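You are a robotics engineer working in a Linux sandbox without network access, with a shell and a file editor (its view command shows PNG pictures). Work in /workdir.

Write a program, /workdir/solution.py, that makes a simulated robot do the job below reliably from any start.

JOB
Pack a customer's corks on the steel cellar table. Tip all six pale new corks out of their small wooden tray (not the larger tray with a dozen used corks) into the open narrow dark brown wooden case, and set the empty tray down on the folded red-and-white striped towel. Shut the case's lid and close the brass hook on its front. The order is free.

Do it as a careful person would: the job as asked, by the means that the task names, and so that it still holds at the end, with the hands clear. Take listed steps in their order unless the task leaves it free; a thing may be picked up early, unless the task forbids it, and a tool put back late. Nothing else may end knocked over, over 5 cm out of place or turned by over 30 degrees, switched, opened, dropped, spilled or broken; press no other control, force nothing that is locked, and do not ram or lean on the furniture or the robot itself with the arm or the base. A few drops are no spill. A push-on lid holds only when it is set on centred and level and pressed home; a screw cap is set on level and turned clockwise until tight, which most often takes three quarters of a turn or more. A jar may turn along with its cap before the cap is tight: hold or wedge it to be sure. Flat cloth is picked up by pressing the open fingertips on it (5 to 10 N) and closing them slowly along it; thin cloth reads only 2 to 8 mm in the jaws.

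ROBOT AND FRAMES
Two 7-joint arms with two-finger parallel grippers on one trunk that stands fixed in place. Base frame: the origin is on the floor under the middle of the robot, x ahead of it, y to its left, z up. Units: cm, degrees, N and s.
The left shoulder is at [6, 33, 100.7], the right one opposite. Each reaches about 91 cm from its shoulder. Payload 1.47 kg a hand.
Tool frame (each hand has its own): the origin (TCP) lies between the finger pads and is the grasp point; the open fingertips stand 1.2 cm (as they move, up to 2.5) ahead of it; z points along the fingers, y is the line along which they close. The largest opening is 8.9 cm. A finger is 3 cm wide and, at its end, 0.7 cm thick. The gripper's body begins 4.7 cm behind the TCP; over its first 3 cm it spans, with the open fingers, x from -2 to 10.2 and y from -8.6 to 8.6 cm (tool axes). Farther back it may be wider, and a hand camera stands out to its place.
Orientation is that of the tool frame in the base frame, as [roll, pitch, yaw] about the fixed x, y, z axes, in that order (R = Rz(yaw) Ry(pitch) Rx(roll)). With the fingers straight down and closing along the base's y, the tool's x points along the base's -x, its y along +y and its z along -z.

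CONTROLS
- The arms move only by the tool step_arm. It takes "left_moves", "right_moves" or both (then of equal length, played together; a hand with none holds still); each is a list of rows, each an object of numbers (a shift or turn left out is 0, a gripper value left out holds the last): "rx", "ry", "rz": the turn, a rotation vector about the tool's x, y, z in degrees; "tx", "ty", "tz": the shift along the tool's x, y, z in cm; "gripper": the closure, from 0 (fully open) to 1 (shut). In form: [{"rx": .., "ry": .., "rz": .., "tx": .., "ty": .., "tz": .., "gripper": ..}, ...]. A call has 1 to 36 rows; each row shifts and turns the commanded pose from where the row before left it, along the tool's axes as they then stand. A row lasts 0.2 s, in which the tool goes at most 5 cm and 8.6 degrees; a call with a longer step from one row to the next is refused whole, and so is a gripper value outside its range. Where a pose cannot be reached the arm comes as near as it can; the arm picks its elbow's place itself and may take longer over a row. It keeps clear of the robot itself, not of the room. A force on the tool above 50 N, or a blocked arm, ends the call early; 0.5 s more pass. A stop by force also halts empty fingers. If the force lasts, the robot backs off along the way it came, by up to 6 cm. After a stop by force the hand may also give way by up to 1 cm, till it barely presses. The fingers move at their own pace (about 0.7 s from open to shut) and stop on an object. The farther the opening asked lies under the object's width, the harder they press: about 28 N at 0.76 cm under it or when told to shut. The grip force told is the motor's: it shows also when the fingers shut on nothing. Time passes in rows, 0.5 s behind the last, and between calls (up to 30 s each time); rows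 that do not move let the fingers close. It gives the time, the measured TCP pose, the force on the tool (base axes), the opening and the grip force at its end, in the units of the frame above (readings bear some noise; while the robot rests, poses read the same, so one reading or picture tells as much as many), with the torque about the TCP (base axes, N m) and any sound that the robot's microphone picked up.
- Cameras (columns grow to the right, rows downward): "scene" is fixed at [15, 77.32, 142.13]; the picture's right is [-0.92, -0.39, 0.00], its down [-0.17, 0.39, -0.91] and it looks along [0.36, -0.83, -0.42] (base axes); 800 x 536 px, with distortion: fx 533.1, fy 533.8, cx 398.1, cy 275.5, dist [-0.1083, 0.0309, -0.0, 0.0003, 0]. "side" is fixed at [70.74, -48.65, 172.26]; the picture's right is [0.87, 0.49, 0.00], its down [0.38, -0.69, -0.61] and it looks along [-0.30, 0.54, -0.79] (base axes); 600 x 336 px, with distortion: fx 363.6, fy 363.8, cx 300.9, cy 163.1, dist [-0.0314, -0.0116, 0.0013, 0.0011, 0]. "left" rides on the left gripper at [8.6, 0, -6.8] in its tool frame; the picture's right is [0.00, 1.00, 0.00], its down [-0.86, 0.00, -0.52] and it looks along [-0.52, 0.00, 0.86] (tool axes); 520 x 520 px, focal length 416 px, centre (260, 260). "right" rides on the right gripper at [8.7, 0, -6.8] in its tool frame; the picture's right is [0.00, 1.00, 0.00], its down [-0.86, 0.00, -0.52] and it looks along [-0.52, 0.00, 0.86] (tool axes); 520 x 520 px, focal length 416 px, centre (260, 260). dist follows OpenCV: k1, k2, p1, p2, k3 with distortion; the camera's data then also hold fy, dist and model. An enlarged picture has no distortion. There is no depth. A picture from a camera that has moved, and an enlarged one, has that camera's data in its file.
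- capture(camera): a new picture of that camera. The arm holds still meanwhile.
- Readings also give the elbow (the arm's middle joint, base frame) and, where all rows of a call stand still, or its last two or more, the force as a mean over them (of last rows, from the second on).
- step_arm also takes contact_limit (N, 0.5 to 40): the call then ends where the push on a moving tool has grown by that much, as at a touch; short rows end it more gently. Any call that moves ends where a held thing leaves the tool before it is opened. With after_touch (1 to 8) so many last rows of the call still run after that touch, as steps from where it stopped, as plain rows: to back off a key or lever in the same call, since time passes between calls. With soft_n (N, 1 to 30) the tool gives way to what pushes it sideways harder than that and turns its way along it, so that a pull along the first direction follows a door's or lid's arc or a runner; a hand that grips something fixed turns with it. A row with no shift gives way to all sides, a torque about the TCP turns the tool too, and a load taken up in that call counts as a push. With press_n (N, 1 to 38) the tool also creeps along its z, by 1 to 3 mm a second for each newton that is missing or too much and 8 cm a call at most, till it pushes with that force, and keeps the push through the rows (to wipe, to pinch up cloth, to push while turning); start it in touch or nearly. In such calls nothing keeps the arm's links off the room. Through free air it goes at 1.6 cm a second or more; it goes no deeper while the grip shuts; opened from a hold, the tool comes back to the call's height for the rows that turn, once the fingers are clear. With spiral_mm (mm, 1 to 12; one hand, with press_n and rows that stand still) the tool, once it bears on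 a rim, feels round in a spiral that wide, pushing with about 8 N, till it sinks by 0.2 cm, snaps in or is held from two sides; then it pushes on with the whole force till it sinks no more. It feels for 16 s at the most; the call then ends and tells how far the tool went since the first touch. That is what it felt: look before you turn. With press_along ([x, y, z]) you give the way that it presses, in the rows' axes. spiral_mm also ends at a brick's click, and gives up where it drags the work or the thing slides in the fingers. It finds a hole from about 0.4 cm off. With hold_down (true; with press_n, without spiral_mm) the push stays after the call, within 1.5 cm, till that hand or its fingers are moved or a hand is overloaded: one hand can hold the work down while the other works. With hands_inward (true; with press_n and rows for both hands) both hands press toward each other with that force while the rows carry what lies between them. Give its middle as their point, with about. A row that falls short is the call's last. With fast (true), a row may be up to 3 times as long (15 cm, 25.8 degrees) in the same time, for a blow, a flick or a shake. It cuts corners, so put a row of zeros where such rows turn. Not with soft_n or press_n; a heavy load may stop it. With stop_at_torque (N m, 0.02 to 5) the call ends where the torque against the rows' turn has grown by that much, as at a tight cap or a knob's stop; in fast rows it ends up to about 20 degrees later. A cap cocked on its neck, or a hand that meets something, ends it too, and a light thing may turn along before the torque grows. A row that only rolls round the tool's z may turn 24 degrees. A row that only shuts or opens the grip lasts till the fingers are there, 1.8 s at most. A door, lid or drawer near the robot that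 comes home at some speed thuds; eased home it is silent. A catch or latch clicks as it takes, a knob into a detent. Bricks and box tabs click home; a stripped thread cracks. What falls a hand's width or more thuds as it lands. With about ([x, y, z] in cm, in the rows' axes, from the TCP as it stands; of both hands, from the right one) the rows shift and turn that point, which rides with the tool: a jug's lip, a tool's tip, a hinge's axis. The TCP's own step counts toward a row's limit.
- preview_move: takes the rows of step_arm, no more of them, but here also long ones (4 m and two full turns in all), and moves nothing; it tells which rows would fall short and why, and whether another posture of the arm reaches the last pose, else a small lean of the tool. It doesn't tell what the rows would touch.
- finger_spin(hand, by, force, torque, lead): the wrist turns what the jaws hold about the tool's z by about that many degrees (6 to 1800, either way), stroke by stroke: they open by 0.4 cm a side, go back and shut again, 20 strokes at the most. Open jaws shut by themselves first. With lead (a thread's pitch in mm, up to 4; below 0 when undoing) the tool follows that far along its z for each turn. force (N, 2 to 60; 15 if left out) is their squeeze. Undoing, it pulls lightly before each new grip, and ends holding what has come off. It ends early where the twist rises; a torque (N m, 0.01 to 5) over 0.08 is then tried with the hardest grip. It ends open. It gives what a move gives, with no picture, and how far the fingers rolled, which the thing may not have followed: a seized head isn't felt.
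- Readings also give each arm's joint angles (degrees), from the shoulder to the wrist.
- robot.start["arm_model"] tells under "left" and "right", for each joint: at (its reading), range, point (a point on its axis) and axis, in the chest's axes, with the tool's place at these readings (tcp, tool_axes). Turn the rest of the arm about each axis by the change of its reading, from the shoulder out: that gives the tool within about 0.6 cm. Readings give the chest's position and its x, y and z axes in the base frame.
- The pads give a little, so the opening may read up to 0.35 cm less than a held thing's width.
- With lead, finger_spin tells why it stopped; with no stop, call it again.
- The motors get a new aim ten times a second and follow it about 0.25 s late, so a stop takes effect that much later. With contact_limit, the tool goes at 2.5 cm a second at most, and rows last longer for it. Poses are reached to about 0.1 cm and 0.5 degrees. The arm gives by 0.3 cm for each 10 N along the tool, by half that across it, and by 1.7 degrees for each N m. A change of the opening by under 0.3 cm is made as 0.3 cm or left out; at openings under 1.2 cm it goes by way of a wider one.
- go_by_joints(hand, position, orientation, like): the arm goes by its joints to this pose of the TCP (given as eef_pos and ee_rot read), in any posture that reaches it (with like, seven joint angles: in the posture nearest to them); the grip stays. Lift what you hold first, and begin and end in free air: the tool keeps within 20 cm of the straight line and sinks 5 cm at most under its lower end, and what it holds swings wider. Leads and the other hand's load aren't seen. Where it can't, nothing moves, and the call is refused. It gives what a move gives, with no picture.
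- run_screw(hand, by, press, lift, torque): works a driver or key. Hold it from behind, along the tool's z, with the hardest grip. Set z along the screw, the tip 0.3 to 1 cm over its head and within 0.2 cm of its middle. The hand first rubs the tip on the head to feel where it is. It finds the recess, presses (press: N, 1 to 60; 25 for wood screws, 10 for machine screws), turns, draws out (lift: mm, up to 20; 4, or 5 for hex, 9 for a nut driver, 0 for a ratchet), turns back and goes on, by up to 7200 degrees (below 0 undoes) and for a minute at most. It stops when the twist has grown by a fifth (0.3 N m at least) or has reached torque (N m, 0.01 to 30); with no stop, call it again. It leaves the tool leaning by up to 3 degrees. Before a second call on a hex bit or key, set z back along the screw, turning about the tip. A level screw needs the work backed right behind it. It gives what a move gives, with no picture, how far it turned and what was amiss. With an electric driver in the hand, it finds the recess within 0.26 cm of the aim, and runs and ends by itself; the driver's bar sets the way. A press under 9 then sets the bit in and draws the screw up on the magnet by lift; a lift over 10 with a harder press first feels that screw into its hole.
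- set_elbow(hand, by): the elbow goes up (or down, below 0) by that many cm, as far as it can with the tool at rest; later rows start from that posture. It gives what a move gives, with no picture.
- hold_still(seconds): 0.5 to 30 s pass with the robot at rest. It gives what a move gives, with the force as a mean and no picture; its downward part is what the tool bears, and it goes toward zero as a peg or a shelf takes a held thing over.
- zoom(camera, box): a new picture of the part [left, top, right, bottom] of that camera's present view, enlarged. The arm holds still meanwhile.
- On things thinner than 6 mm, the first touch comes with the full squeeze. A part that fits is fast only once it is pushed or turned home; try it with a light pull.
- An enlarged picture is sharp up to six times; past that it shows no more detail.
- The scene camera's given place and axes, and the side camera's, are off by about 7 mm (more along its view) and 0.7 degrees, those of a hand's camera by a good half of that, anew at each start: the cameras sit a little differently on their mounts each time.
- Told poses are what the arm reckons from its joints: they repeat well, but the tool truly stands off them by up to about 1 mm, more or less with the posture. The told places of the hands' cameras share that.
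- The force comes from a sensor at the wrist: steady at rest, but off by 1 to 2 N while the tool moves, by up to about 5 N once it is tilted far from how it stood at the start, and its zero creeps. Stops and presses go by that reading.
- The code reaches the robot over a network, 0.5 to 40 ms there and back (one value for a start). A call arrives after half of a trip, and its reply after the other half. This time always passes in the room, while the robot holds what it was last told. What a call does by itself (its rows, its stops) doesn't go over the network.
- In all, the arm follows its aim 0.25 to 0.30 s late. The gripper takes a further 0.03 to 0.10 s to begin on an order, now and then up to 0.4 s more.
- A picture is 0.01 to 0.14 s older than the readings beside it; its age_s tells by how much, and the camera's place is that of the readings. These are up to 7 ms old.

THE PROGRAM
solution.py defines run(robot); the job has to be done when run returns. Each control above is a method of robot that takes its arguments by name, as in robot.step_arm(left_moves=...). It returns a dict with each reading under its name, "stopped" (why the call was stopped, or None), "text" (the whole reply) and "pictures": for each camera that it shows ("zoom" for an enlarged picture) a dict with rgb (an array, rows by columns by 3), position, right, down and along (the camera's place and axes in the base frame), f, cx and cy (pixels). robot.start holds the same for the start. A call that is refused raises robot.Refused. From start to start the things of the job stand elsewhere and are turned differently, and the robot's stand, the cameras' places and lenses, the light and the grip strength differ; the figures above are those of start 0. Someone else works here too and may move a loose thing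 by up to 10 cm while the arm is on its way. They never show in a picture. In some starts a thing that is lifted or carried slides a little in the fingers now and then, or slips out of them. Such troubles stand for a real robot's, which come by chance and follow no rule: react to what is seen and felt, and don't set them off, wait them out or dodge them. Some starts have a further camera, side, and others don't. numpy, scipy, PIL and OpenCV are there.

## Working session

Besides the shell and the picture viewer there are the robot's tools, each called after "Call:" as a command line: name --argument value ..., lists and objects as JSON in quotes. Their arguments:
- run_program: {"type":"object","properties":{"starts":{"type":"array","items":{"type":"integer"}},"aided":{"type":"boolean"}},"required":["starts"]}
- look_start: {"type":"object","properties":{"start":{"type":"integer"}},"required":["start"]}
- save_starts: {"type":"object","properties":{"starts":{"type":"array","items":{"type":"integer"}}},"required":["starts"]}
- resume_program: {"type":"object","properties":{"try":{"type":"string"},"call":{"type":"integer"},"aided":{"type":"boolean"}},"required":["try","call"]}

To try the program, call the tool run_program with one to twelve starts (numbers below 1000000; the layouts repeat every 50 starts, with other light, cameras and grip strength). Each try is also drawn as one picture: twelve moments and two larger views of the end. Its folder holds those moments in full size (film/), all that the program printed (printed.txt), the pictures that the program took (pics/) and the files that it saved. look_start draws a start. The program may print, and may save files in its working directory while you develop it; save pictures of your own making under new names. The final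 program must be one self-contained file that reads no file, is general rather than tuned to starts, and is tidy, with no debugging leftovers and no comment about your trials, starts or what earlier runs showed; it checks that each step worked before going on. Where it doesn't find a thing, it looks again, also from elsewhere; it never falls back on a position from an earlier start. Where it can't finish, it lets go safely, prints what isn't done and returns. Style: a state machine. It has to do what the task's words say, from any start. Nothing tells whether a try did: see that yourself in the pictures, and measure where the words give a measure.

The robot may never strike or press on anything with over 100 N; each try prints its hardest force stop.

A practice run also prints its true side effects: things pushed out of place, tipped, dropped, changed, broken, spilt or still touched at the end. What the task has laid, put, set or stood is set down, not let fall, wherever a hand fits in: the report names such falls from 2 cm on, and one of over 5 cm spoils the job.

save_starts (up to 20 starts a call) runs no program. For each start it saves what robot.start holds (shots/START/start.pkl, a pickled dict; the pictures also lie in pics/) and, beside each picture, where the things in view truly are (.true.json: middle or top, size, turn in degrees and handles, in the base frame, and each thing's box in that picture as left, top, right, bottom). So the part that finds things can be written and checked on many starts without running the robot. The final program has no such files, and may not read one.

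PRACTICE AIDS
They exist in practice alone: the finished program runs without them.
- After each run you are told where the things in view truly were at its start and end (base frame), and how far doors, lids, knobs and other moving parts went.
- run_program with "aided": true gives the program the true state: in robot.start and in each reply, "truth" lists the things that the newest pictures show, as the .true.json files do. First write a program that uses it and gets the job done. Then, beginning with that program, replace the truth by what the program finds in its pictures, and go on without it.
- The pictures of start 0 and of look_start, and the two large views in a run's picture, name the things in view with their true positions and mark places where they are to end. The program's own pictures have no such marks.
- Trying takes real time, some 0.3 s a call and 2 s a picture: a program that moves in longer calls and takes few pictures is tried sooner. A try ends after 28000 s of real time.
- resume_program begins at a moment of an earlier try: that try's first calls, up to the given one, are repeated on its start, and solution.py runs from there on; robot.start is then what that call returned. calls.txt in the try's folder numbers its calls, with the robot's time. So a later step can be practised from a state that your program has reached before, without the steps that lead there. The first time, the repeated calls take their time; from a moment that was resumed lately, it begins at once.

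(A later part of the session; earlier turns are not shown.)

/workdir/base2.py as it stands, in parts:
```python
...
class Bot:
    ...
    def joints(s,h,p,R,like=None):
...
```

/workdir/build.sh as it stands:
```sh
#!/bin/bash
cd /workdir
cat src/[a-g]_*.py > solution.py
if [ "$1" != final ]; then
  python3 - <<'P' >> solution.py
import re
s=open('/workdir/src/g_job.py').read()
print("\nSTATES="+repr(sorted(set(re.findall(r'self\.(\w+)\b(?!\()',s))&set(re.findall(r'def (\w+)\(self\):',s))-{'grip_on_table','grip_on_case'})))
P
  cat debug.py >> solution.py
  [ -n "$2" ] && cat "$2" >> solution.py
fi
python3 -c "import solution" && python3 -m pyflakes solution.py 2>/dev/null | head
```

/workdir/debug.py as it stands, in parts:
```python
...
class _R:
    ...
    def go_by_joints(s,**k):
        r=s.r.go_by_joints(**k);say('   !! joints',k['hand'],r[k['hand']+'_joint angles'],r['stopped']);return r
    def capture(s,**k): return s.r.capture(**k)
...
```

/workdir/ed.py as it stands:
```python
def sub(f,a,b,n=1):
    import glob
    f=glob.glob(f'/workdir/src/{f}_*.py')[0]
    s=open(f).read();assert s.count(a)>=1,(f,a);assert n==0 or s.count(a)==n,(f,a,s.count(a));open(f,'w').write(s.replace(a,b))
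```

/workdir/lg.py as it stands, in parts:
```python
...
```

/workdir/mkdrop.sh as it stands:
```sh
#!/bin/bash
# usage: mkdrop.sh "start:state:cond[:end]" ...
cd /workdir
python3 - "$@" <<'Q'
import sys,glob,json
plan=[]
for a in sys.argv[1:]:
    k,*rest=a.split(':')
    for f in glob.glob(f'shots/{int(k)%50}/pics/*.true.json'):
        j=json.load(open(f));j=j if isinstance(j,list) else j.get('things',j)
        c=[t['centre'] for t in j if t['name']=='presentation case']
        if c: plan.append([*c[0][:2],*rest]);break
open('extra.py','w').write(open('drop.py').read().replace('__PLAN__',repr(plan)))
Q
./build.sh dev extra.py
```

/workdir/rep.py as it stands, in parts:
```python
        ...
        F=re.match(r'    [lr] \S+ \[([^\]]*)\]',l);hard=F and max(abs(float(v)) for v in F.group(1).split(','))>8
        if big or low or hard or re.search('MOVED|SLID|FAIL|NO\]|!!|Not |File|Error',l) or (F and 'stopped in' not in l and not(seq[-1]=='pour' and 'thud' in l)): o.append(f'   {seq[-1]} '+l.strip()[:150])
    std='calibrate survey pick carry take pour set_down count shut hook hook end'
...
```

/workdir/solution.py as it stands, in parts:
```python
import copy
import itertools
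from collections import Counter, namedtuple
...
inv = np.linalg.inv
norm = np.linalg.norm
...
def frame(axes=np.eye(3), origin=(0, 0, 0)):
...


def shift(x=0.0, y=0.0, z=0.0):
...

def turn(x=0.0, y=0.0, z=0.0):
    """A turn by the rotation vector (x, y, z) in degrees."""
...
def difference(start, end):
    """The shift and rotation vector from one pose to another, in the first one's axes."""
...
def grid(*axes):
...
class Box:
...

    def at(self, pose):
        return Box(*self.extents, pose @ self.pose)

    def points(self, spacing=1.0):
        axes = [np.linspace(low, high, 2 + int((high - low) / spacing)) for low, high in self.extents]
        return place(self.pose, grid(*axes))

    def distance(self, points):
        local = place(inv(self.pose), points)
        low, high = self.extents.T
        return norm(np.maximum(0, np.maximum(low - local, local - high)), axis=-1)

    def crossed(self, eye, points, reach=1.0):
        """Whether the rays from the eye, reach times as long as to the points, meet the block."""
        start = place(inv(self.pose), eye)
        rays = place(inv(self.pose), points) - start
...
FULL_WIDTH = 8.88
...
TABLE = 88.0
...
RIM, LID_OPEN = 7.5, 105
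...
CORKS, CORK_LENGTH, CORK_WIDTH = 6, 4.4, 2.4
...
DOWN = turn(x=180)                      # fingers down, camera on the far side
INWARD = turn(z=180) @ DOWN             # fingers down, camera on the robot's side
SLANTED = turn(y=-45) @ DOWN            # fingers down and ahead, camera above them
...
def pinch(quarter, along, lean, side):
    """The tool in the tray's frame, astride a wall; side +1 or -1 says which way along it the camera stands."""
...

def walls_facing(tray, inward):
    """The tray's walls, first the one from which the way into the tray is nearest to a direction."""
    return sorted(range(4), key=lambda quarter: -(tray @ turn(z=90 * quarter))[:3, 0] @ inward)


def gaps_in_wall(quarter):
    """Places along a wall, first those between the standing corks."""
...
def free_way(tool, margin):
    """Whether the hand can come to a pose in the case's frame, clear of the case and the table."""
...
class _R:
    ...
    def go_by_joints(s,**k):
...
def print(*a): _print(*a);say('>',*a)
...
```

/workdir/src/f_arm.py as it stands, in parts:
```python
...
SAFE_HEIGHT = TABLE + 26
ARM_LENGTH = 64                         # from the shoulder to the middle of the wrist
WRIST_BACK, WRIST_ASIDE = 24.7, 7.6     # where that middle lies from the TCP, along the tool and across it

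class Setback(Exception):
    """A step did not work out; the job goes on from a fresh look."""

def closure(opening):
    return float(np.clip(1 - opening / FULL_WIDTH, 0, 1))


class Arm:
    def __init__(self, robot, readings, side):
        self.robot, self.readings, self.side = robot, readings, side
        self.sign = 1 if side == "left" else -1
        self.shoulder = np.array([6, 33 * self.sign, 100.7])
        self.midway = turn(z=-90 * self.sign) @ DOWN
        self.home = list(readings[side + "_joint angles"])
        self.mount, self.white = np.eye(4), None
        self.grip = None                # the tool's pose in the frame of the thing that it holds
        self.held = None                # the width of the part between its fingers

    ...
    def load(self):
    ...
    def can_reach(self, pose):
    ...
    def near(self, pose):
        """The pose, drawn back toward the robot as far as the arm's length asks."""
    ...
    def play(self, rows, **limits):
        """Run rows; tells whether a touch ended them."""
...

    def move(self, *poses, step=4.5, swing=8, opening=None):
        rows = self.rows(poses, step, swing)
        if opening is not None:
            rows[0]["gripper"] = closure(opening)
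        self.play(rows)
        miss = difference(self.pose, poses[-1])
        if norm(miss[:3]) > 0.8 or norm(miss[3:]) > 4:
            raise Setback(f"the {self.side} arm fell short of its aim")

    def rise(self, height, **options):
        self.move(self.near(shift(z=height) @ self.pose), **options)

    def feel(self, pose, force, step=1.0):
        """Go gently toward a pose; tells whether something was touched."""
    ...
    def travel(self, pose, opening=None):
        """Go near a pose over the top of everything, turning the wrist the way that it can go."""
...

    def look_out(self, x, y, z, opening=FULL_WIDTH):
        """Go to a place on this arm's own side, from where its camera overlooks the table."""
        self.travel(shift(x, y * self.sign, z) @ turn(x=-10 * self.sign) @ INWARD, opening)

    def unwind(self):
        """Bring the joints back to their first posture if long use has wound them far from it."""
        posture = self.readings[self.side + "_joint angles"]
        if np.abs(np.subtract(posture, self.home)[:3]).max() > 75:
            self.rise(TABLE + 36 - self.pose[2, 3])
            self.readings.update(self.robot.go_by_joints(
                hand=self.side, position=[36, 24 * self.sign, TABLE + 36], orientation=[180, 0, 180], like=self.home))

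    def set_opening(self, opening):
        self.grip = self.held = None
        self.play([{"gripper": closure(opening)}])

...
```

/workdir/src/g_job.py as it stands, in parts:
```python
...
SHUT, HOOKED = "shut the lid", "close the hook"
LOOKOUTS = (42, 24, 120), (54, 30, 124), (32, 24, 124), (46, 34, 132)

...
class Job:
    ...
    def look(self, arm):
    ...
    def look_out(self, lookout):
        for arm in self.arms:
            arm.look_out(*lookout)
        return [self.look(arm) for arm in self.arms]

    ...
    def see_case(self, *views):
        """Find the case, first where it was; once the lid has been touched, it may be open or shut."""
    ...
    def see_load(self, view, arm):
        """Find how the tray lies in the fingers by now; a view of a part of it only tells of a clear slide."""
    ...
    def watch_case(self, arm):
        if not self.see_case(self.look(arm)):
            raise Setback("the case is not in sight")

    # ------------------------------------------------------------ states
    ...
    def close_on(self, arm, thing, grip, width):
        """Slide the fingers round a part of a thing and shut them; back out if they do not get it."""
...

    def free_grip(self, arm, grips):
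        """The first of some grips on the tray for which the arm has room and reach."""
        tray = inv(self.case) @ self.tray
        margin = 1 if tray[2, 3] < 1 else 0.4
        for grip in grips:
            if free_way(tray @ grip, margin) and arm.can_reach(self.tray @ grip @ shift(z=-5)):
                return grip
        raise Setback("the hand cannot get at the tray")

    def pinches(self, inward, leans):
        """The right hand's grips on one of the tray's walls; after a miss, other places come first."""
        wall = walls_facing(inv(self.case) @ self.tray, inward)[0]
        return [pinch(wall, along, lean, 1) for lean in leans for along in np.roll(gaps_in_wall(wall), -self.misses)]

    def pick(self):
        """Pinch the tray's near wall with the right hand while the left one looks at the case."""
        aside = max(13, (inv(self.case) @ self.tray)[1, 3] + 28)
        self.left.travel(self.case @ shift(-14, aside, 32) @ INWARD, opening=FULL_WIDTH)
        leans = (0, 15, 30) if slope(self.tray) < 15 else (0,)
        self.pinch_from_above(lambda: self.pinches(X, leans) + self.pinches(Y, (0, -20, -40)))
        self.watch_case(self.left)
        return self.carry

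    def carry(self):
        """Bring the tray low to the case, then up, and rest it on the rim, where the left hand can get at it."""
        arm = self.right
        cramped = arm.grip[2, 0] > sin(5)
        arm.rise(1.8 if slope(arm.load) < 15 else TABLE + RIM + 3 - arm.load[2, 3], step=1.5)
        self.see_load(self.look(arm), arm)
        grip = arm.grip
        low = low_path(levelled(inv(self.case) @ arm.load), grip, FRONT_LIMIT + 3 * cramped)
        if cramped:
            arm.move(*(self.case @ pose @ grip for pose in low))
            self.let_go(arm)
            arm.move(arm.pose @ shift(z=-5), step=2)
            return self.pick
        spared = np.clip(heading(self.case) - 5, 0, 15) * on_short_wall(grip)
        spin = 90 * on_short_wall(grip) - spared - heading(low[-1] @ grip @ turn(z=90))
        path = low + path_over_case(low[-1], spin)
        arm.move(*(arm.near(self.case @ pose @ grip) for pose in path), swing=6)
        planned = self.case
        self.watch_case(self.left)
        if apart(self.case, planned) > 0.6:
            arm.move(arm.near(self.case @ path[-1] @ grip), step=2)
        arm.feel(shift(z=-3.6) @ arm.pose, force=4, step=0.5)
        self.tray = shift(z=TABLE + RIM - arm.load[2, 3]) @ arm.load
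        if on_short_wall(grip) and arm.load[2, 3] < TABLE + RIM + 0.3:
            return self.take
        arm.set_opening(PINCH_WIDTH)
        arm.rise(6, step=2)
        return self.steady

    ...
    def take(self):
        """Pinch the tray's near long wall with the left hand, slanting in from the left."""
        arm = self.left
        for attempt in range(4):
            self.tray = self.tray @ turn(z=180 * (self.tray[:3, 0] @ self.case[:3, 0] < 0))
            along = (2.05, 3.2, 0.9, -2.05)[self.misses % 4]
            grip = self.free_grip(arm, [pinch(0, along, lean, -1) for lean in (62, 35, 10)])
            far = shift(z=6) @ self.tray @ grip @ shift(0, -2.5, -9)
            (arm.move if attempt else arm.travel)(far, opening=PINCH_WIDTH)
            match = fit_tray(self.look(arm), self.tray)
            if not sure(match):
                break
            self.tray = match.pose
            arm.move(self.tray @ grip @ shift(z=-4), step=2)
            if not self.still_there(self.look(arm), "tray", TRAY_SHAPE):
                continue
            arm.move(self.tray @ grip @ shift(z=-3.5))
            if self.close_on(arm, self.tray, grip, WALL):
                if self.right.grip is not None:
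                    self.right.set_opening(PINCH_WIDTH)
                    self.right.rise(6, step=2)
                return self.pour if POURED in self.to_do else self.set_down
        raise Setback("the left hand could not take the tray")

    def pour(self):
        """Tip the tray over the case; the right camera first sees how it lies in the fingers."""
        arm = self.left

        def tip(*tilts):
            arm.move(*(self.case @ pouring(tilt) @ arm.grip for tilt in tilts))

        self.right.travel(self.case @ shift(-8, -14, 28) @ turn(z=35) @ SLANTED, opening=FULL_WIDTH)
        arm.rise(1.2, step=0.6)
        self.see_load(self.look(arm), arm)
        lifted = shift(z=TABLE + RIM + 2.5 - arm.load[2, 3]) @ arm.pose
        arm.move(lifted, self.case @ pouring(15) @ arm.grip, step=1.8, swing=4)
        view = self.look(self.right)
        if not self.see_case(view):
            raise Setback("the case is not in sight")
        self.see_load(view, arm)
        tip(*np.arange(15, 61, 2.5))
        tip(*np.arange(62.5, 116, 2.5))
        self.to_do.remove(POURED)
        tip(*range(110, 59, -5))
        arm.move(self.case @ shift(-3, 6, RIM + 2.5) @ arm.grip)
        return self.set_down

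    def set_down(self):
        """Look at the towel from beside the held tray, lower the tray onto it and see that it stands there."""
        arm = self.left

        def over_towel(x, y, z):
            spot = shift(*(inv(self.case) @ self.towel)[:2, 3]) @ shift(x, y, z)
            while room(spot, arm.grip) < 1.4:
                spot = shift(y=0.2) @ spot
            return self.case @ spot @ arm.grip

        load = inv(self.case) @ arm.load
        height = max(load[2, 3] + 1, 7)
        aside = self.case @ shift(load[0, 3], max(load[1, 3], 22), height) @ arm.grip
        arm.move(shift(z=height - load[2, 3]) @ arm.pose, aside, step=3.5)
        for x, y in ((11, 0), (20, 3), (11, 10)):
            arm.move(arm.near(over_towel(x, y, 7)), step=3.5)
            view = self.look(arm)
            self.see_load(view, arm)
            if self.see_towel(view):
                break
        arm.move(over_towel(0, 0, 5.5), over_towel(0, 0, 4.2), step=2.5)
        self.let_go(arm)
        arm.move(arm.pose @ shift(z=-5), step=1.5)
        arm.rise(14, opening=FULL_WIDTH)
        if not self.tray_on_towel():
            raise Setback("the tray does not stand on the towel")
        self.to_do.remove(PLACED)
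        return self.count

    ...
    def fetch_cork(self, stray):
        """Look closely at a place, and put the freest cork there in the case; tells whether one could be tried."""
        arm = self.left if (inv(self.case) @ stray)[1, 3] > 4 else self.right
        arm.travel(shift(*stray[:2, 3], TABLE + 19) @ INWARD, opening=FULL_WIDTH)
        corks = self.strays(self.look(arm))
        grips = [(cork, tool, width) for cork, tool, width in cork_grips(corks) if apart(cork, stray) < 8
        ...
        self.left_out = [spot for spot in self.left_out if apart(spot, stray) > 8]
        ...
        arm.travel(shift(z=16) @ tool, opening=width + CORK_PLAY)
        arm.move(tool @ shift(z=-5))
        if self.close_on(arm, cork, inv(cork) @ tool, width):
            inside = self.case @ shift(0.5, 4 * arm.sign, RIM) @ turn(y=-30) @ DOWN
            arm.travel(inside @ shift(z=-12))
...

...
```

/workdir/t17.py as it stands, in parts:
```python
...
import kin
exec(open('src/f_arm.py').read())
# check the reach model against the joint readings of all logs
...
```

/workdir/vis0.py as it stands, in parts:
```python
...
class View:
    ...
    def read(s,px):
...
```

```bash
cd /workdir && cut -c1-230 runs/019_start57/debug.txt | head -120; grep -A1 "!!" runs/019_start12/debug.txt | grep -v "^--" | cut -c1-260
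```

```text
calibrate 0.0
  #0 r
  #1 r
  #2 l
  #3 l
survey 7.9
  #4 r
  #5 l [0.62 1.00] tray[-0.1, 0.1, -0.2] [0.80 0.42] [0.73 0.55] case[0.1, 0.1, 0.5] [0.64 1.00] towel[-0.1, 0.2, 0.0]
pick 10.6
  #6 r [0.66 1.00] tray[0.1, 0.0, -0.2]
  #7 r [0.59 0.50] tray[0.1, 0.1, -0.5]
  #8 l [0.71 0.60] case[0.3, -0.0, -0.1]
carry 36.0
  #9 r [0.69 0.30]
  #10 l SLID [-0.0, 0.0, -1.3] tilt 12 vs 0 [0.73 0.55] case[0.3, -0.0, -0.0]
    r 49.3 [-0.6, -0.5, -0.1] 0.59  stopped in row 5 (right hand): the force on the tool changed by as muc
steady 51.7
  #11 r [0.53 0.77] tray[-0.1, -0.0, 0.3]
  #12 r [0.61 0.46] tray[-0.1, -0.1, 0.3]
    r 60.1 [-0.1, -0.1, 0.8] 1.61  stopped in row 2 (right hand): the force on the tool changed by as muc
  #13 r [0.54 0.78] tray[-0.0, -0.0, 0.3]
  #14 r [0.62 0.46] tray[-0.1, -0.1, 0.3]
    r 68.6 [0.1, -0.1, 1.9] 1.61  stopped in row 2 (right hand): the force on the tool changed by as muc
  #15 r [0.54 0.78] tray[-0.1, -0.0, 0.3]
  #16 r [0.59 0.46] tray[-0.1, -0.1, 0.4]
    r 76.1 [0.3, -0.1, 1.7] 1.61  stopped in row 2 (right hand): the force on the tool changed by as muc
  #17 r [0.53 0.78] tray[-0.0, -0.0, 0.3]
  #18 r [0.59 0.46] tray[-0.1, -0.1, 0.3]
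    r 83.2 [0.2, -0.1, 1.0] 1.61  stopped in row 2 (right hand): the force on the tool changed by as muc
  #19 r [0.54 0.78] tray[-0.1, -0.0, 0.3]
  #20 r [0.60 0.46] tray[-0.1, -0.0, 0.3]
    r 90.7 [-0.1, -0.3, 1.6] 1.61  stopped in row 2 (right hand): the force on the tool changed by as muc
  #21 r [0.52 0.78] tray[-0.1, 0.0, 0.3]
  #22 r [0.61 0.46] tray[-0.1, -0.1, 0.2]
    r 98.3 [0.2, 0.1, 0.8] 1.61  stopped in row 2 (right hand): the force on the tool changed by as muc
  #23 r [0.53 0.77] tray[-0.0, 0.0, 0.3]
  #24 r [0.62 0.46] tray[-0.1, -0.1, 0.2]
    r 106.3 [-0.1, 0.0, 1.5] 1.61  stopped in row 2 (right hand): the force on the tool changed by as muc
  #25 r [0.54 0.78] tray[-0.1, -0.0, 0.3]
  #26 r [0.60 0.46] tray[-0.1, -0.1, 0.3]
    r 113.4 [0.2, -0.3, 1.0] 1.61  stopped in row 2 (right hand): the force on the tool changed by as muc
  !! Setback("the tray's wall could not be gripped")
> steady: the tray's wall could not be gripped
recover 114.6
survey 116.2
  #27 r
  #28 l [0.71 0.64] tray[-0.0, 0.0, 0.3] [0.86 0.26] [0.74 0.49] case[0.1, 0.1, 0.2]
  #29 r [0.65 1.00] tray[3.1, -0.9, 0.5]
pick 142.2
  !! Setback('the hand cannot get at the tray')
> pick: the hand cannot get at the tray
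recover 143.9
survey 143.9
  #30 r
  #31 l [0.72 0.66] tray[-0.0, 0.0, 0.3] [0.87 0.27] [0.78 0.49] case[0.1, 0.1, 0.2]
  #32 r [0.60 1.00] tray[-0.1, -0.0, 0.3]
steady 164.7
  #33 r [0.53 0.78] tray[-0.1, -0.0, 0.2]
  #34 r [0.60 0.46] tray[-0.1, -0.1, 0.2]
    r 177.1 [-0.4, -0.4, 0.8] 1.65  stopped in row 2 (right hand): the force on the tool changed by as muc
  #35 r [0.49 0.78] tray[-0.0, 0.0, 0.3]
  #36 r [0.61 0.46] tray[-0.1, -0.0, 0.2]
    r 188.3 [0.0, -0.2, 1.5] 1.65  stopped in row 2 (right hand): the force on the tool changed by as muc
  #37 r [0.54 0.78] tray[-0.1, -0.0, 0.3]
  #38 r [0.62 0.46] tray[-0.1, -0.0, 0.3]
    r 199.3 [-0.2, -0.3, 0.9] 1.65  stopped in row 2 (right hand): the force on the tool changed by as muc
  #39 r [0.54 0.78] tray[-0.1, 0.0, 0.3]
  #40 r [0.60 0.46] tray[-0.1, -0.1, 0.3]
    r 209.4 [-0.4, -0.3, 1.2] 1.61  stopped in row 2 (right hand): the force on the tool changed by as muc
  #41 r [0.52 0.78] tray[-0.1, 0.0, 0.3]
  #42 r [0.61 0.45] tray[-0.1, -0.0, 0.3]
    r 221.0 [-0.3, -0.1, 1.1] 1.65  stopped in row 2 (right hand): the force on the tool changed by as muc
  #43 r [0.53 0.77] tray[-0.1, -0.0, 0.3]
  #44 r [0.61 0.46] tray[-0.1, -0.0, 0.2]
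    r 231.8 [-0.5, -0.1, 1.2] 1.65  stopped in row 2 (right hand): the force on the tool changed by as muc
  #45 r [0.55 0.78] tray[-0.0, -0.0, 0.4]
  #46 r [0.67 0.45] tray[-0.1, -0.0, 0.4]
    r 241.9 [-0.3, -0.1, 1.0] 1.65  stopped in row 2 (right hand): the force on the tool changed by as muc
  #47 r [0.55 0.84] tray[-0.1, -0.0, -0.1]
  #48 r [0.66 0.49] tray[-0.1, -0.0, 0.1]
take 254.0
  #49 l SLID [-0.1, -0.0, -0.3] tilt 0 vs 4 [0.60 0.62]
  #50 l SLID [-0.1, -0.0, -0.3] tilt 0 vs 4 [0.77 0.46] tray[-0.0, 0.0, -0.3]
pour 266.8
  #51 l [0.72 0.36]
  #52 r SLID [0.0, -0.1, -0.5] tilt 17 vs 15 [0.59 0.79] [0.40 0.72 NO] case[0.1, -0.1, -0.2] [0.71 0.64]
    l 281.4 [-0.4, -0.7, -2.2] 0.59 thud 
    l 286.5 [-0.1, -0.7, -2.5] 0.59 thud 
set_down 291.4
  #53 l [0.91 0.36] [0.55 0.36] towel[-0.1, 0.2, 0.0]
    l 299.1 [-0.2, -0.5, -1.2] 0.59  stopped in row 9 (left hand): the force on the tool changed by as much
  #54 l [0.76 0.72] tray[-0.1, 0.2, 0.2]
count 302.9
  #55 r [0.51 0.97] [0.44 0.97] case[0.1, -0.2, -0.2] corks 5
gather 306.1
  #56 r
  #57 l [0.20 1.00 NO] [0.00 0.00 NO]
  #58 r
  #59 l [0.00 0.00 NO]
shut 325.6
  #60 r [0.63 0.41] case[0.1, 0.0, 0.5]
  !! Setback('the right arm fell short of its aim') ('r', [78.1, -4.7, 107.5], [175.4, -64.4, -91.5, 50.8, -94.5, 80.7, -42.7]) ('l', [54.0, 30.0, 124.0], [134.6, -44.0, -71.0, 51.7, -46.5, 123.5, -147.3])
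> shut: the right arm fell short of its aim
recover 332.9
  !! Setback('the right arm fell short of its aim') ('r', [73.2, -5.0, 117.1], [175.3, -53.4, -92.2, 49.8, -85.6, 87.0, -43.9]) ('l', [54.0, 30.0, 124.0], [134.6, -44.0, -71.0, 51.7, -46.5, 123.5, -147.3])
> recover: the right arm fell short of its aim
recover 335.2
  !! Setback('the right arm fell short of its aim') ('r', [72.5, -5.0, 118.4], [175.6, -52.2, -91.8, 49.1, -85.1, 88.2, -44.3]) ('l', [54.0, 30.0, 124.0], [134.6, -44.0, -71.0, 51.7, -46.5, 123.5, -147.3])
> recover: the right arm fell short of its aim
recover 336.1
  !! Setback('the right arm fell short of its aim') ('r', [72.0, -5.2, 119.2], [175.8, -51.4, -91.6, 48.5, -84.7, 89.0, -44.7]) ('l', [54.0, 30.0, 124.0], [134.6, -44.0, -71.0, 51.7, -46.5, 123.5, -147.3])
> recover: the right arm fell short of its aim
recover 336.9
  !! Setback('the right arm fell short of its aim') ('r', [71.6, -5.3, 120.1], [175.1, -50.5, -91.0, 49.0, -84.3, 89.3, -44.5]) ('l', [54.0, 30.0, 124.0], [134.6, -44.0, -71.0, 51.7, -46.5, 123.5, -147.3])
> recover: the right arm fell short of its aim
recover 337.7
  !! Setback('the right arm fell short of its aim') ('r', [71.3, -5.2, 120.5], [175.5, -50.2, -91.0, 48.6, -84.2, 89.7, -44.7]) ('l', [54.0, 30.0, 124.0], [134.6, -44.0, -71.0, 51.7, -46.5, 123.5, -147.3])
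> recover: the right arm fell short of its aim
> Done: tip the corks into the case
> Done: set the tray down on the towel
  !! Setback('the right hand lost its hold')
> carry: the right hand lost its hold
  !! fetch [0.6, -30.4, 1.2]
  #26 r [0.67 1.00] [0.74 1.00] [0.72 1.00] [0.00 0.00 NO] [0.41 1.00 NO]
  !! fetch [0.7, -30.5, 1.2]
  #29 r [0.67 1.00] [0.72 1.00] [0.71 1.00] [0.72 1.00] [0.17 1.00 NO] [0.43 1.00]
  !! fetch [0.7, -30.5, 1.2]
  #32 r [0.69 1.00] [0.74 1.00] [0.72 1.00] [0.00 0.00 NO] [0.46 1.00]
  !! fetch [0.8, -30.5, 1.2]
  #35 r [0.67 1.00] [0.72 1.00] [0.67 1.00] [0.40 1.00 NO]
  !! fetch [0.8, -26.2, 1.2]
  #38 r [0.77 1.00] [0.68 1.00] [0.63 1.00] [0.68 1.00]
  !! fetch [0.6, -26.1, 1.2]
  #41 r [0.68 1.00] [0.71 1.00] [0.72 1.00] [0.16 1.00 NO]
  !! fetch [0.5, -26.2, 1.2]
  #44 r [0.68 1.00] [0.75 1.00]
  !! fetch [-11.6, -26.4, 1.2]
  #47 r [0.60 1.00] [0.74 1.00] [0.00 0.00 NO] [0.08 1.00 NO]
  !! Setback('the right arm fell short of its aim') ('r', [64.2, -1.0, 97.0], [74.6, 29.9, -49.9, 100.0, 11.5, 33.2, 26.4]) ('l', [42.0, 24.0, 120.0], [25.0, -17.4, -13.5, 96.4, 5.7, 98.7, -167.0])
> gather: the right arm fell short of its aim
  !! fetch [-8.5, -24.5, 2.2]
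  #53 r [0.78 1.00] [0.25 1.00 NO]
  !! Setback('the right arm fell short of its aim') ('r', [66.2, -1.4, 96.5], [65.4, 29.9, -41.5, 97.0, 9.9, 32.4, 21.8]) ('l', [41.9, 24.0, 120.0], [25.0, -17.5, -13.4, 96.4, 5.7, 98.7, -166.9])
> gather: the right arm fell short of its aim
  !! Setback('the right arm fell short of its aim') ('r', [56.6, -5.4, 106.1], [127.1, -37.5, -75.8, 115.8, -76.3, 61.0, -16.5]) ('l', [54.0, 30.0, 124.1], [135.2, -44.7, -69.6, 51.5, -48.1, 124.3, -146.9])
> shut: the right arm fell short of its aim
   !! joints right [51.4, -24.3, -21.9, 91.8, -9.5, 110.7, -152.0] None
   !! joints left [51.3, -24.4, -21.7, 91.9, -9.5, 110.5, -151.8] None
survey 494.8
  !! Setback('the right arm fell short of its aim') ('r', [56.0, -5.6, 106.1], [-2.2, -5.6, 34.0, 121.1, -30.5, 31.1, -39.1]) ('l', [42.0, 24.0, 120.0], [51.4, -21.5, -31.9, 96.8, -2.0, 98.1, -159.6])
> shut: the right arm fell short of its aim
```

```bash
cd /workdir && sed -n '/^shut/,$p' runs/019_start12/debug.txt | cut -c1-200; python3 lg.py 4 0.6 019_start57:9,10,11,12,14,16,18,55
```

```text
shut 464.8
  #61 r [0.54 0.41] case[0.0, -0.1, -0.0]
    r 483.6 [-3.6, -2.7, 14.3] 3.41  
  !! Setback('the right arm fell short of its aim') ('r', [56.6, -5.4, 106.1], [127.1, -37.5, -75.8, 115.8, -76.3, 61.0, -16.5]) ('l', [54.0, 30.0, 124.1], [135.2, -44.7, -69.6, 51.5, -48.1, 124.3, -1
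> shut: the right arm fell short of its aim
recover 485.7
   !! joints right [51.4, -24.3, -21.9, 91.8, -9.5, 110.7, -152.0] None
   !! joints left [51.3, -24.4, -21.7, 91.9, -9.5, 110.5, -151.8] None
survey 494.8
  #62 r  case MOVED [-0.4, -0.2, 0.0] yaw -2 tilt 0
  #63 l [0.48 0.44] [0.73 0.53] [0.44 0.61] [0.66 0.67] case[0.1, 0.1, 0.8]
hook 498.2
  #64 r [0.76 0.93]
shut 503.8
  #65 r [0.66 0.55] case[0.1, -0.2, 0.5]
    r 514.8 [-1.3, -1.3, 12.6] 3.28  
  !! Setback('the right arm fell short of its aim') ('r', [56.0, -5.6, 106.1], [-2.2, -5.6, 34.0, 121.1, -30.5, 31.1, -39.1]) ('l', [42.0, 24.0, 120.0], [51.4, -21.5, -31.9, 96.8, -2.0, 98.1, -159.6])
> shut: the right arm fell short of its aim
recover 517.0
survey 518.4
  #66 r  case MOVED [-0.8, -0.3, 0.0] yaw -3 tilt 0
  #67 l [0.41 0.45 NO] [0.65 0.53] [0.43 0.59] [0.63 0.67] case[-0.0, 0.0, 1.3]
hook 523.5
  #68 r [0.61 0.91]
shut 529.0
  #69 r [0.55 0.54] case[0.0, -0.2, 0.2]
    r 542.0 [-0.6, 0.1, 0.0] 3.17 thud 
hook 544.1
  #70 r  case MOVED [0.5, 0.1, 0.0] yaw 1 tilt 0 [0.80 1.00]
  #71 r [0.72 0.19] case[0.1, -0.5, 0.3]
hook 559.0
  #72 r  case MOVED [0.1, -0.4, 0.0] yaw 1 tilt 0 [0.66 0.95]
> Not done: tip the corks into the case
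> Done: set the tray down on the towel
> Done: shut the lid
> Done: close the hook
end 562.1 cpu 86
```

View /workdir/v/a.png

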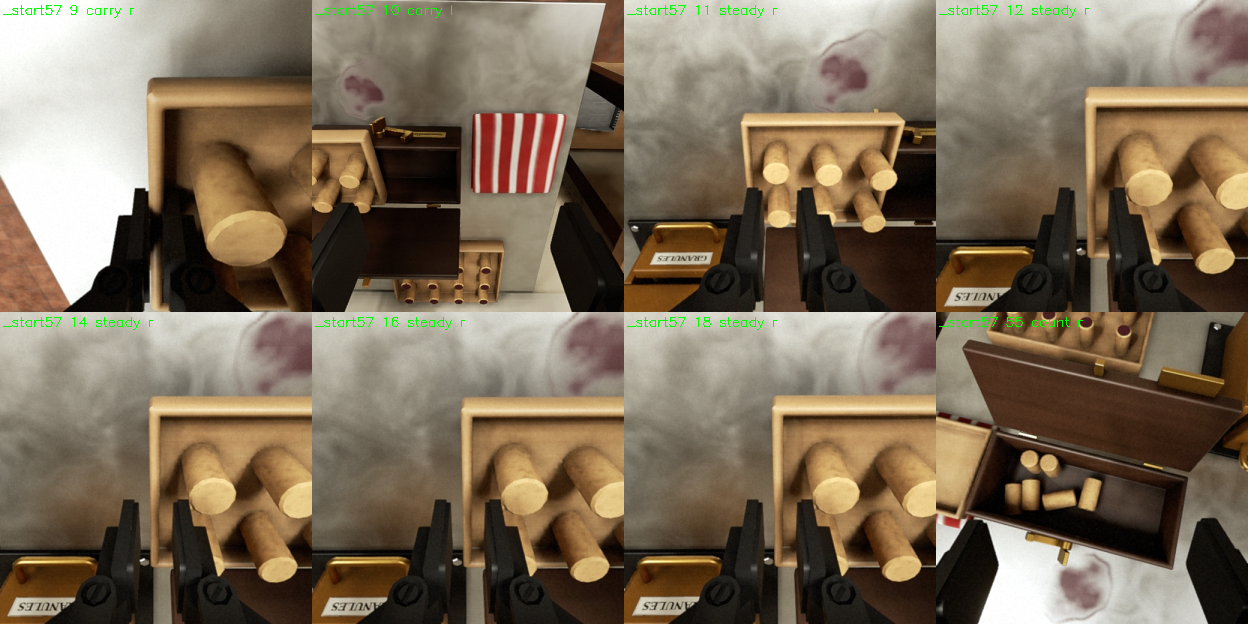

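```bash
cd /workdir && python3 - <<'E'
from ed import sub
s=open('src/f_arm.py').read()
def between(a,b,new):
    global s
    i=s.index(a);j=s.index(b,i);s=s[:i]+new+s[j:]
between('    def move(self','    def rise','''    def at(self, pose):
        miss = difference(self.pose, pose)
        return norm(miss[:3]) < 0.8 and norm(miss[3:]) < 4

    def move(self, *poses, step=4.5, swing=8, opening=None):
        rows = self.rows(poses, step, swing)
        if opening is not None:
            rows[0]["gripper"] = closure(opening)
        self.play(rows)
        if not self.at(poses[-1]) and norm(difference(self.pose, poses[-1])[:3]) < 2.5:
            self.play(self.rows(poses[-1:], 1, 3))
        if not self.at(poses[-1]):
            raise FellShort(f"the {self.side} arm fell short of its aim")

''')
between('    def look_out(self','    def set_opening','''    def look_out(self, x, y, z, opening=FULL_WIDTH):
        """Go to a place on this arm's side from where its camera overlooks the table, and unwind the joints."""
        yaw = np.clip(1.6 * (y - 24), 0, 35)
        pose = self.near(shift(x, y * self.sign, z) @ turn(x=-10 * self.sign) @ turn(z=yaw * self.sign) @ INWARD)
        with contextlib.suppress(FellShort):
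            self.travel(pose, opening)
        shoulder_turn, _, arm_twist, *_ = self.readings[self.side + "_joint angles"]
        if not self.at(pose) or z > SAFE_HEIGHT and abs(shoulder_turn - arm_twist - EASY_POSTURE[0]) > 45:
            angles = Rotation.from_matrix(pose[:3, :3]).as_euler("xyz", degrees=True)
            self.readings.update(self.robot.go_by_joints(
                hand=self.side, position=pose[:3, 3].tolist(), orientation=angles.tolist(), like=EASY_POSTURE))

''')
s=s.replace('''        self.home = list(readings[side + "_joint angles"])
''','')
s=s.replace('''def closure(''','''class FellShort(Setback):
    """An arm did not get to where it was sent."""


def closure(''')
s=s.replace('''WRIST_BACK, WRIST_ASIDE =''','''EASY_POSTURE = [15, -15, 0, 95, 0, 100, -165]   # the elbow in the arm's upright plane, free to come forward
WRIST_BACK, WRIST_ASIDE =''')
open('src/f_arm.py','w').write(s)
sub('a','import copy\n','import contextlib\nimport copy\n')
sub('g','''        for arm in self.arms:
            arm.unwind()
''','')
s=open('src/g_job.py').read()
between('    def free_grip(self','    def pick(self)','''    def free_grip(self, arm, grips):
        """The first of some grips on the tray for which the arm has room and reach; after each miss, the next."""
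        tray = inv(self.case) @ self.tray
        margin = 1 if tray[2, 3] < 1 else 0.4
        free = (grip for grip in grips if arm.can_reach(self.tray @ grip @ shift(z=-5)) and free_way(tray @ grip, margin))
        free = list(itertools.islice(free, self.misses + 1))
        if not free:
            raise Setback("the hand cannot get at the tray")
        return free[self.misses % len(free)]

    def pinches(self, inward, leans):
        """The right hand's grips on the wall from which the tray lies in a direction of the case's frame."""
        wall = wall_facing(inv(self.case) @ self.tray, inward)
        return [pinch(wall, along, lean, 1) for lean in leans for along in gaps_in_wall(wall)]

''')
between('        planned = self.case\n        self.watch_case(self.left)','        arm.feel(shift(z=-3.6)','''        self.see_load(self.watch_case(self.left), arm)
        arm.move(arm.near(self.case @ path[-1] @ arm.grip), step=2, swing=4)
''')
s=s.replace("arm.load[2, 3] < TABLE + RIM + 0.3","arm.load[2, 3] < TABLE + RIM + 0.7")
s=s.replace('''        if not self.see_case(self.look(arm)):
            raise Setback("the case is not in sight")
''','''        view = self.look(arm)
        if not self.see_case(view):
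            raise Setback("the case is not in sight")
        return view
''',1)
s=s.replace('''        view = self.look(self.right)
        if not self.see_case(view):
            raise Setback("the case is not in sight")
        self.see_load(view, arm)
''','''        self.see_load(self.watch_case(self.right), arm)
''')
s=s.replace('''            along = (2.05, 3.2, 0.9, -2.05)[self.misses % 4]
            grip = self.free_grip(arm, [pinch(0, along, lean, -1) for lean in (62, 35, 10)])
''','''            grip = self.free_grip(arm, [pinch(0, along, lean, -1) for lean, along in grid((62, 35, 10), TAKING_PLACES)])
''')
s=s.replace('''LOOKOUTS = ''','''TAKING_PLACES = 2.05, 3.2, 0.9, -2.05   # along the tray's near wall
LOOKOUTS = ''',1)
s=s.replace('''        arm.travel(shift(*stray[:2, 3], TABLE + 19) @ INWARD, opening=FULL_WIDTH)
''','''        arm.look_out(stray[0, 3] - 2, arm.sign * stray[1, 3] + 3, TABLE + 20)
''')
s=s.replace('''shift(0.5, 4 * arm.sign, RIM) @ turn(y=-30) @ DOWN''','''shift(-0.5, 8 - 3 * (len(self.left_out) % CORKS), RIM + 0.5) @ SLANTED''')
s=s.replace('''        arm.move(tool @ shift(z=-5))
        if self.close_on(arm, cork''','''        arm.move(tool @ shift(z=-10))
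        if self.close_on(arm, cork''')
open('src/g_job.py','w').write(s)
sub('e','''def walls_facing(tray, inward):
    """The tray's walls, first the one from which the way into the tray is nearest to a direction."""
    return sorted(range(4), key=lambda quarter: -(tray @ turn(z=90 * quarter))[:3, 0] @ inward)''','''def wall_facing(tray, inward):
    """The wall from which the way into the tray is nearest to a direction."""
    return max(range(4), key=lambda quarter: (tray @ turn(z=90 * quarter))[:3, 0] @ inward)''')
E
./build.sh; python3 - <<'E'
from solution import *
print(np.round((shift(42,-24,120)@turn(x=10)@turn(z=-20)@INWARD)[:3,0],2), np.round((turn(z=90)@DOWN)[:3,0],2))
E
sed -n '/    def carry/,/    def steady/p' src/g_job.py
```

```text
[-0.94  0.34  0.06] [0. 1. 0.]
    def carry(self):
        """Bring the tray low to the case, then up, and rest it on the rim, where the left hand can get at it."""
        arm = self.right
        cramped = arm.grip[2, 0] > sin(5)
        arm.rise(1.8 if slope(arm.load) < 15 else TABLE + RIM + 3 - arm.load[2, 3], step=1.5)
        self.see_load(self.look(arm), arm)
        grip = arm.grip
        low = low_path(levelled(inv(self.case) @ arm.load), grip, FRONT_LIMIT + 3 * cramped)
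        if cramped:
            arm.move(*(self.case @ pose @ grip for pose in low))
            self.let_go(arm)
            arm.move(arm.pose @ shift(z=-5), step=2)
            return self.pick
        spared = np.clip(heading(self.case) - 5, 0, 15) * on_short_wall(grip)
        spin = 90 * on_short_wall(grip) - spared - heading(low[-1] @ grip @ turn(z=90))
        path = low + path_over_case(low[-1], spin)
        arm.move(*(arm.near(self.case @ pose @ grip) for pose in path), swing=6)
        self.see_load(self.watch_case(self.left), arm)
        arm.move(arm.near(self.case @ path[-1] @ arm.grip), step=2, swing=4)
        arm.feel(shift(z=-3.6) @ arm.pose, force=4, step=0.5)
        self.tray = shift(z=TABLE + RIM - arm.load[2, 3]) @ arm.load
        if on_short_wall(grip) and arm.load[2, 3] < TABLE + RIM + 0.7:
            return self.take
        arm.set_opening(PINCH_WIDTH)
        arm.rise(6, step=2)
        return self.steady

    def steady(self):
```

```bash
cd /workdir && sed -i "s/say('   !! joints'/say('   joints'/" debug.py && ./mkdrop.sh "12:carry:y>-14" "13:none:0" "7:none:0" "9:none:0" "4:none:0" "8:none:0" && python3 - <<'E'
s=open('/workdir/rep.py').read()
s=s.replace("        big=","        if 'joints' in l and '!!' not in l: continue\n        big=",1)
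s=s.replace("re.search('MOVED|SLID|FAIL|NO\\]|!!|Not |File|Error',l)","re.search('MOVED|SLID|FAIL|!!|Not |File|Error',l)")
s=s.replace("low=[q for q in re.findall(r'\\[(\\d\\.\\d\\d) ',l) if float(q)<.5]","low=[q for q in re.findall(r'\\[(\\d\\.\\d\\d) [\\d.]+\\] ?(?:case|tray|towel|$)',l) if float(q)<.5 and seq[-1]!='count']")
s=s.replace("(F and 'stopped in' not in l and not(seq[-1]=='pour' and 'thud' in l))","(F and 'stopped in' not in l and not(seq[-1] in('pour','shut') and 'thud' in l))")
open('/workdir/rep.py','w').write(s)
E
```

```text
(no output)
```

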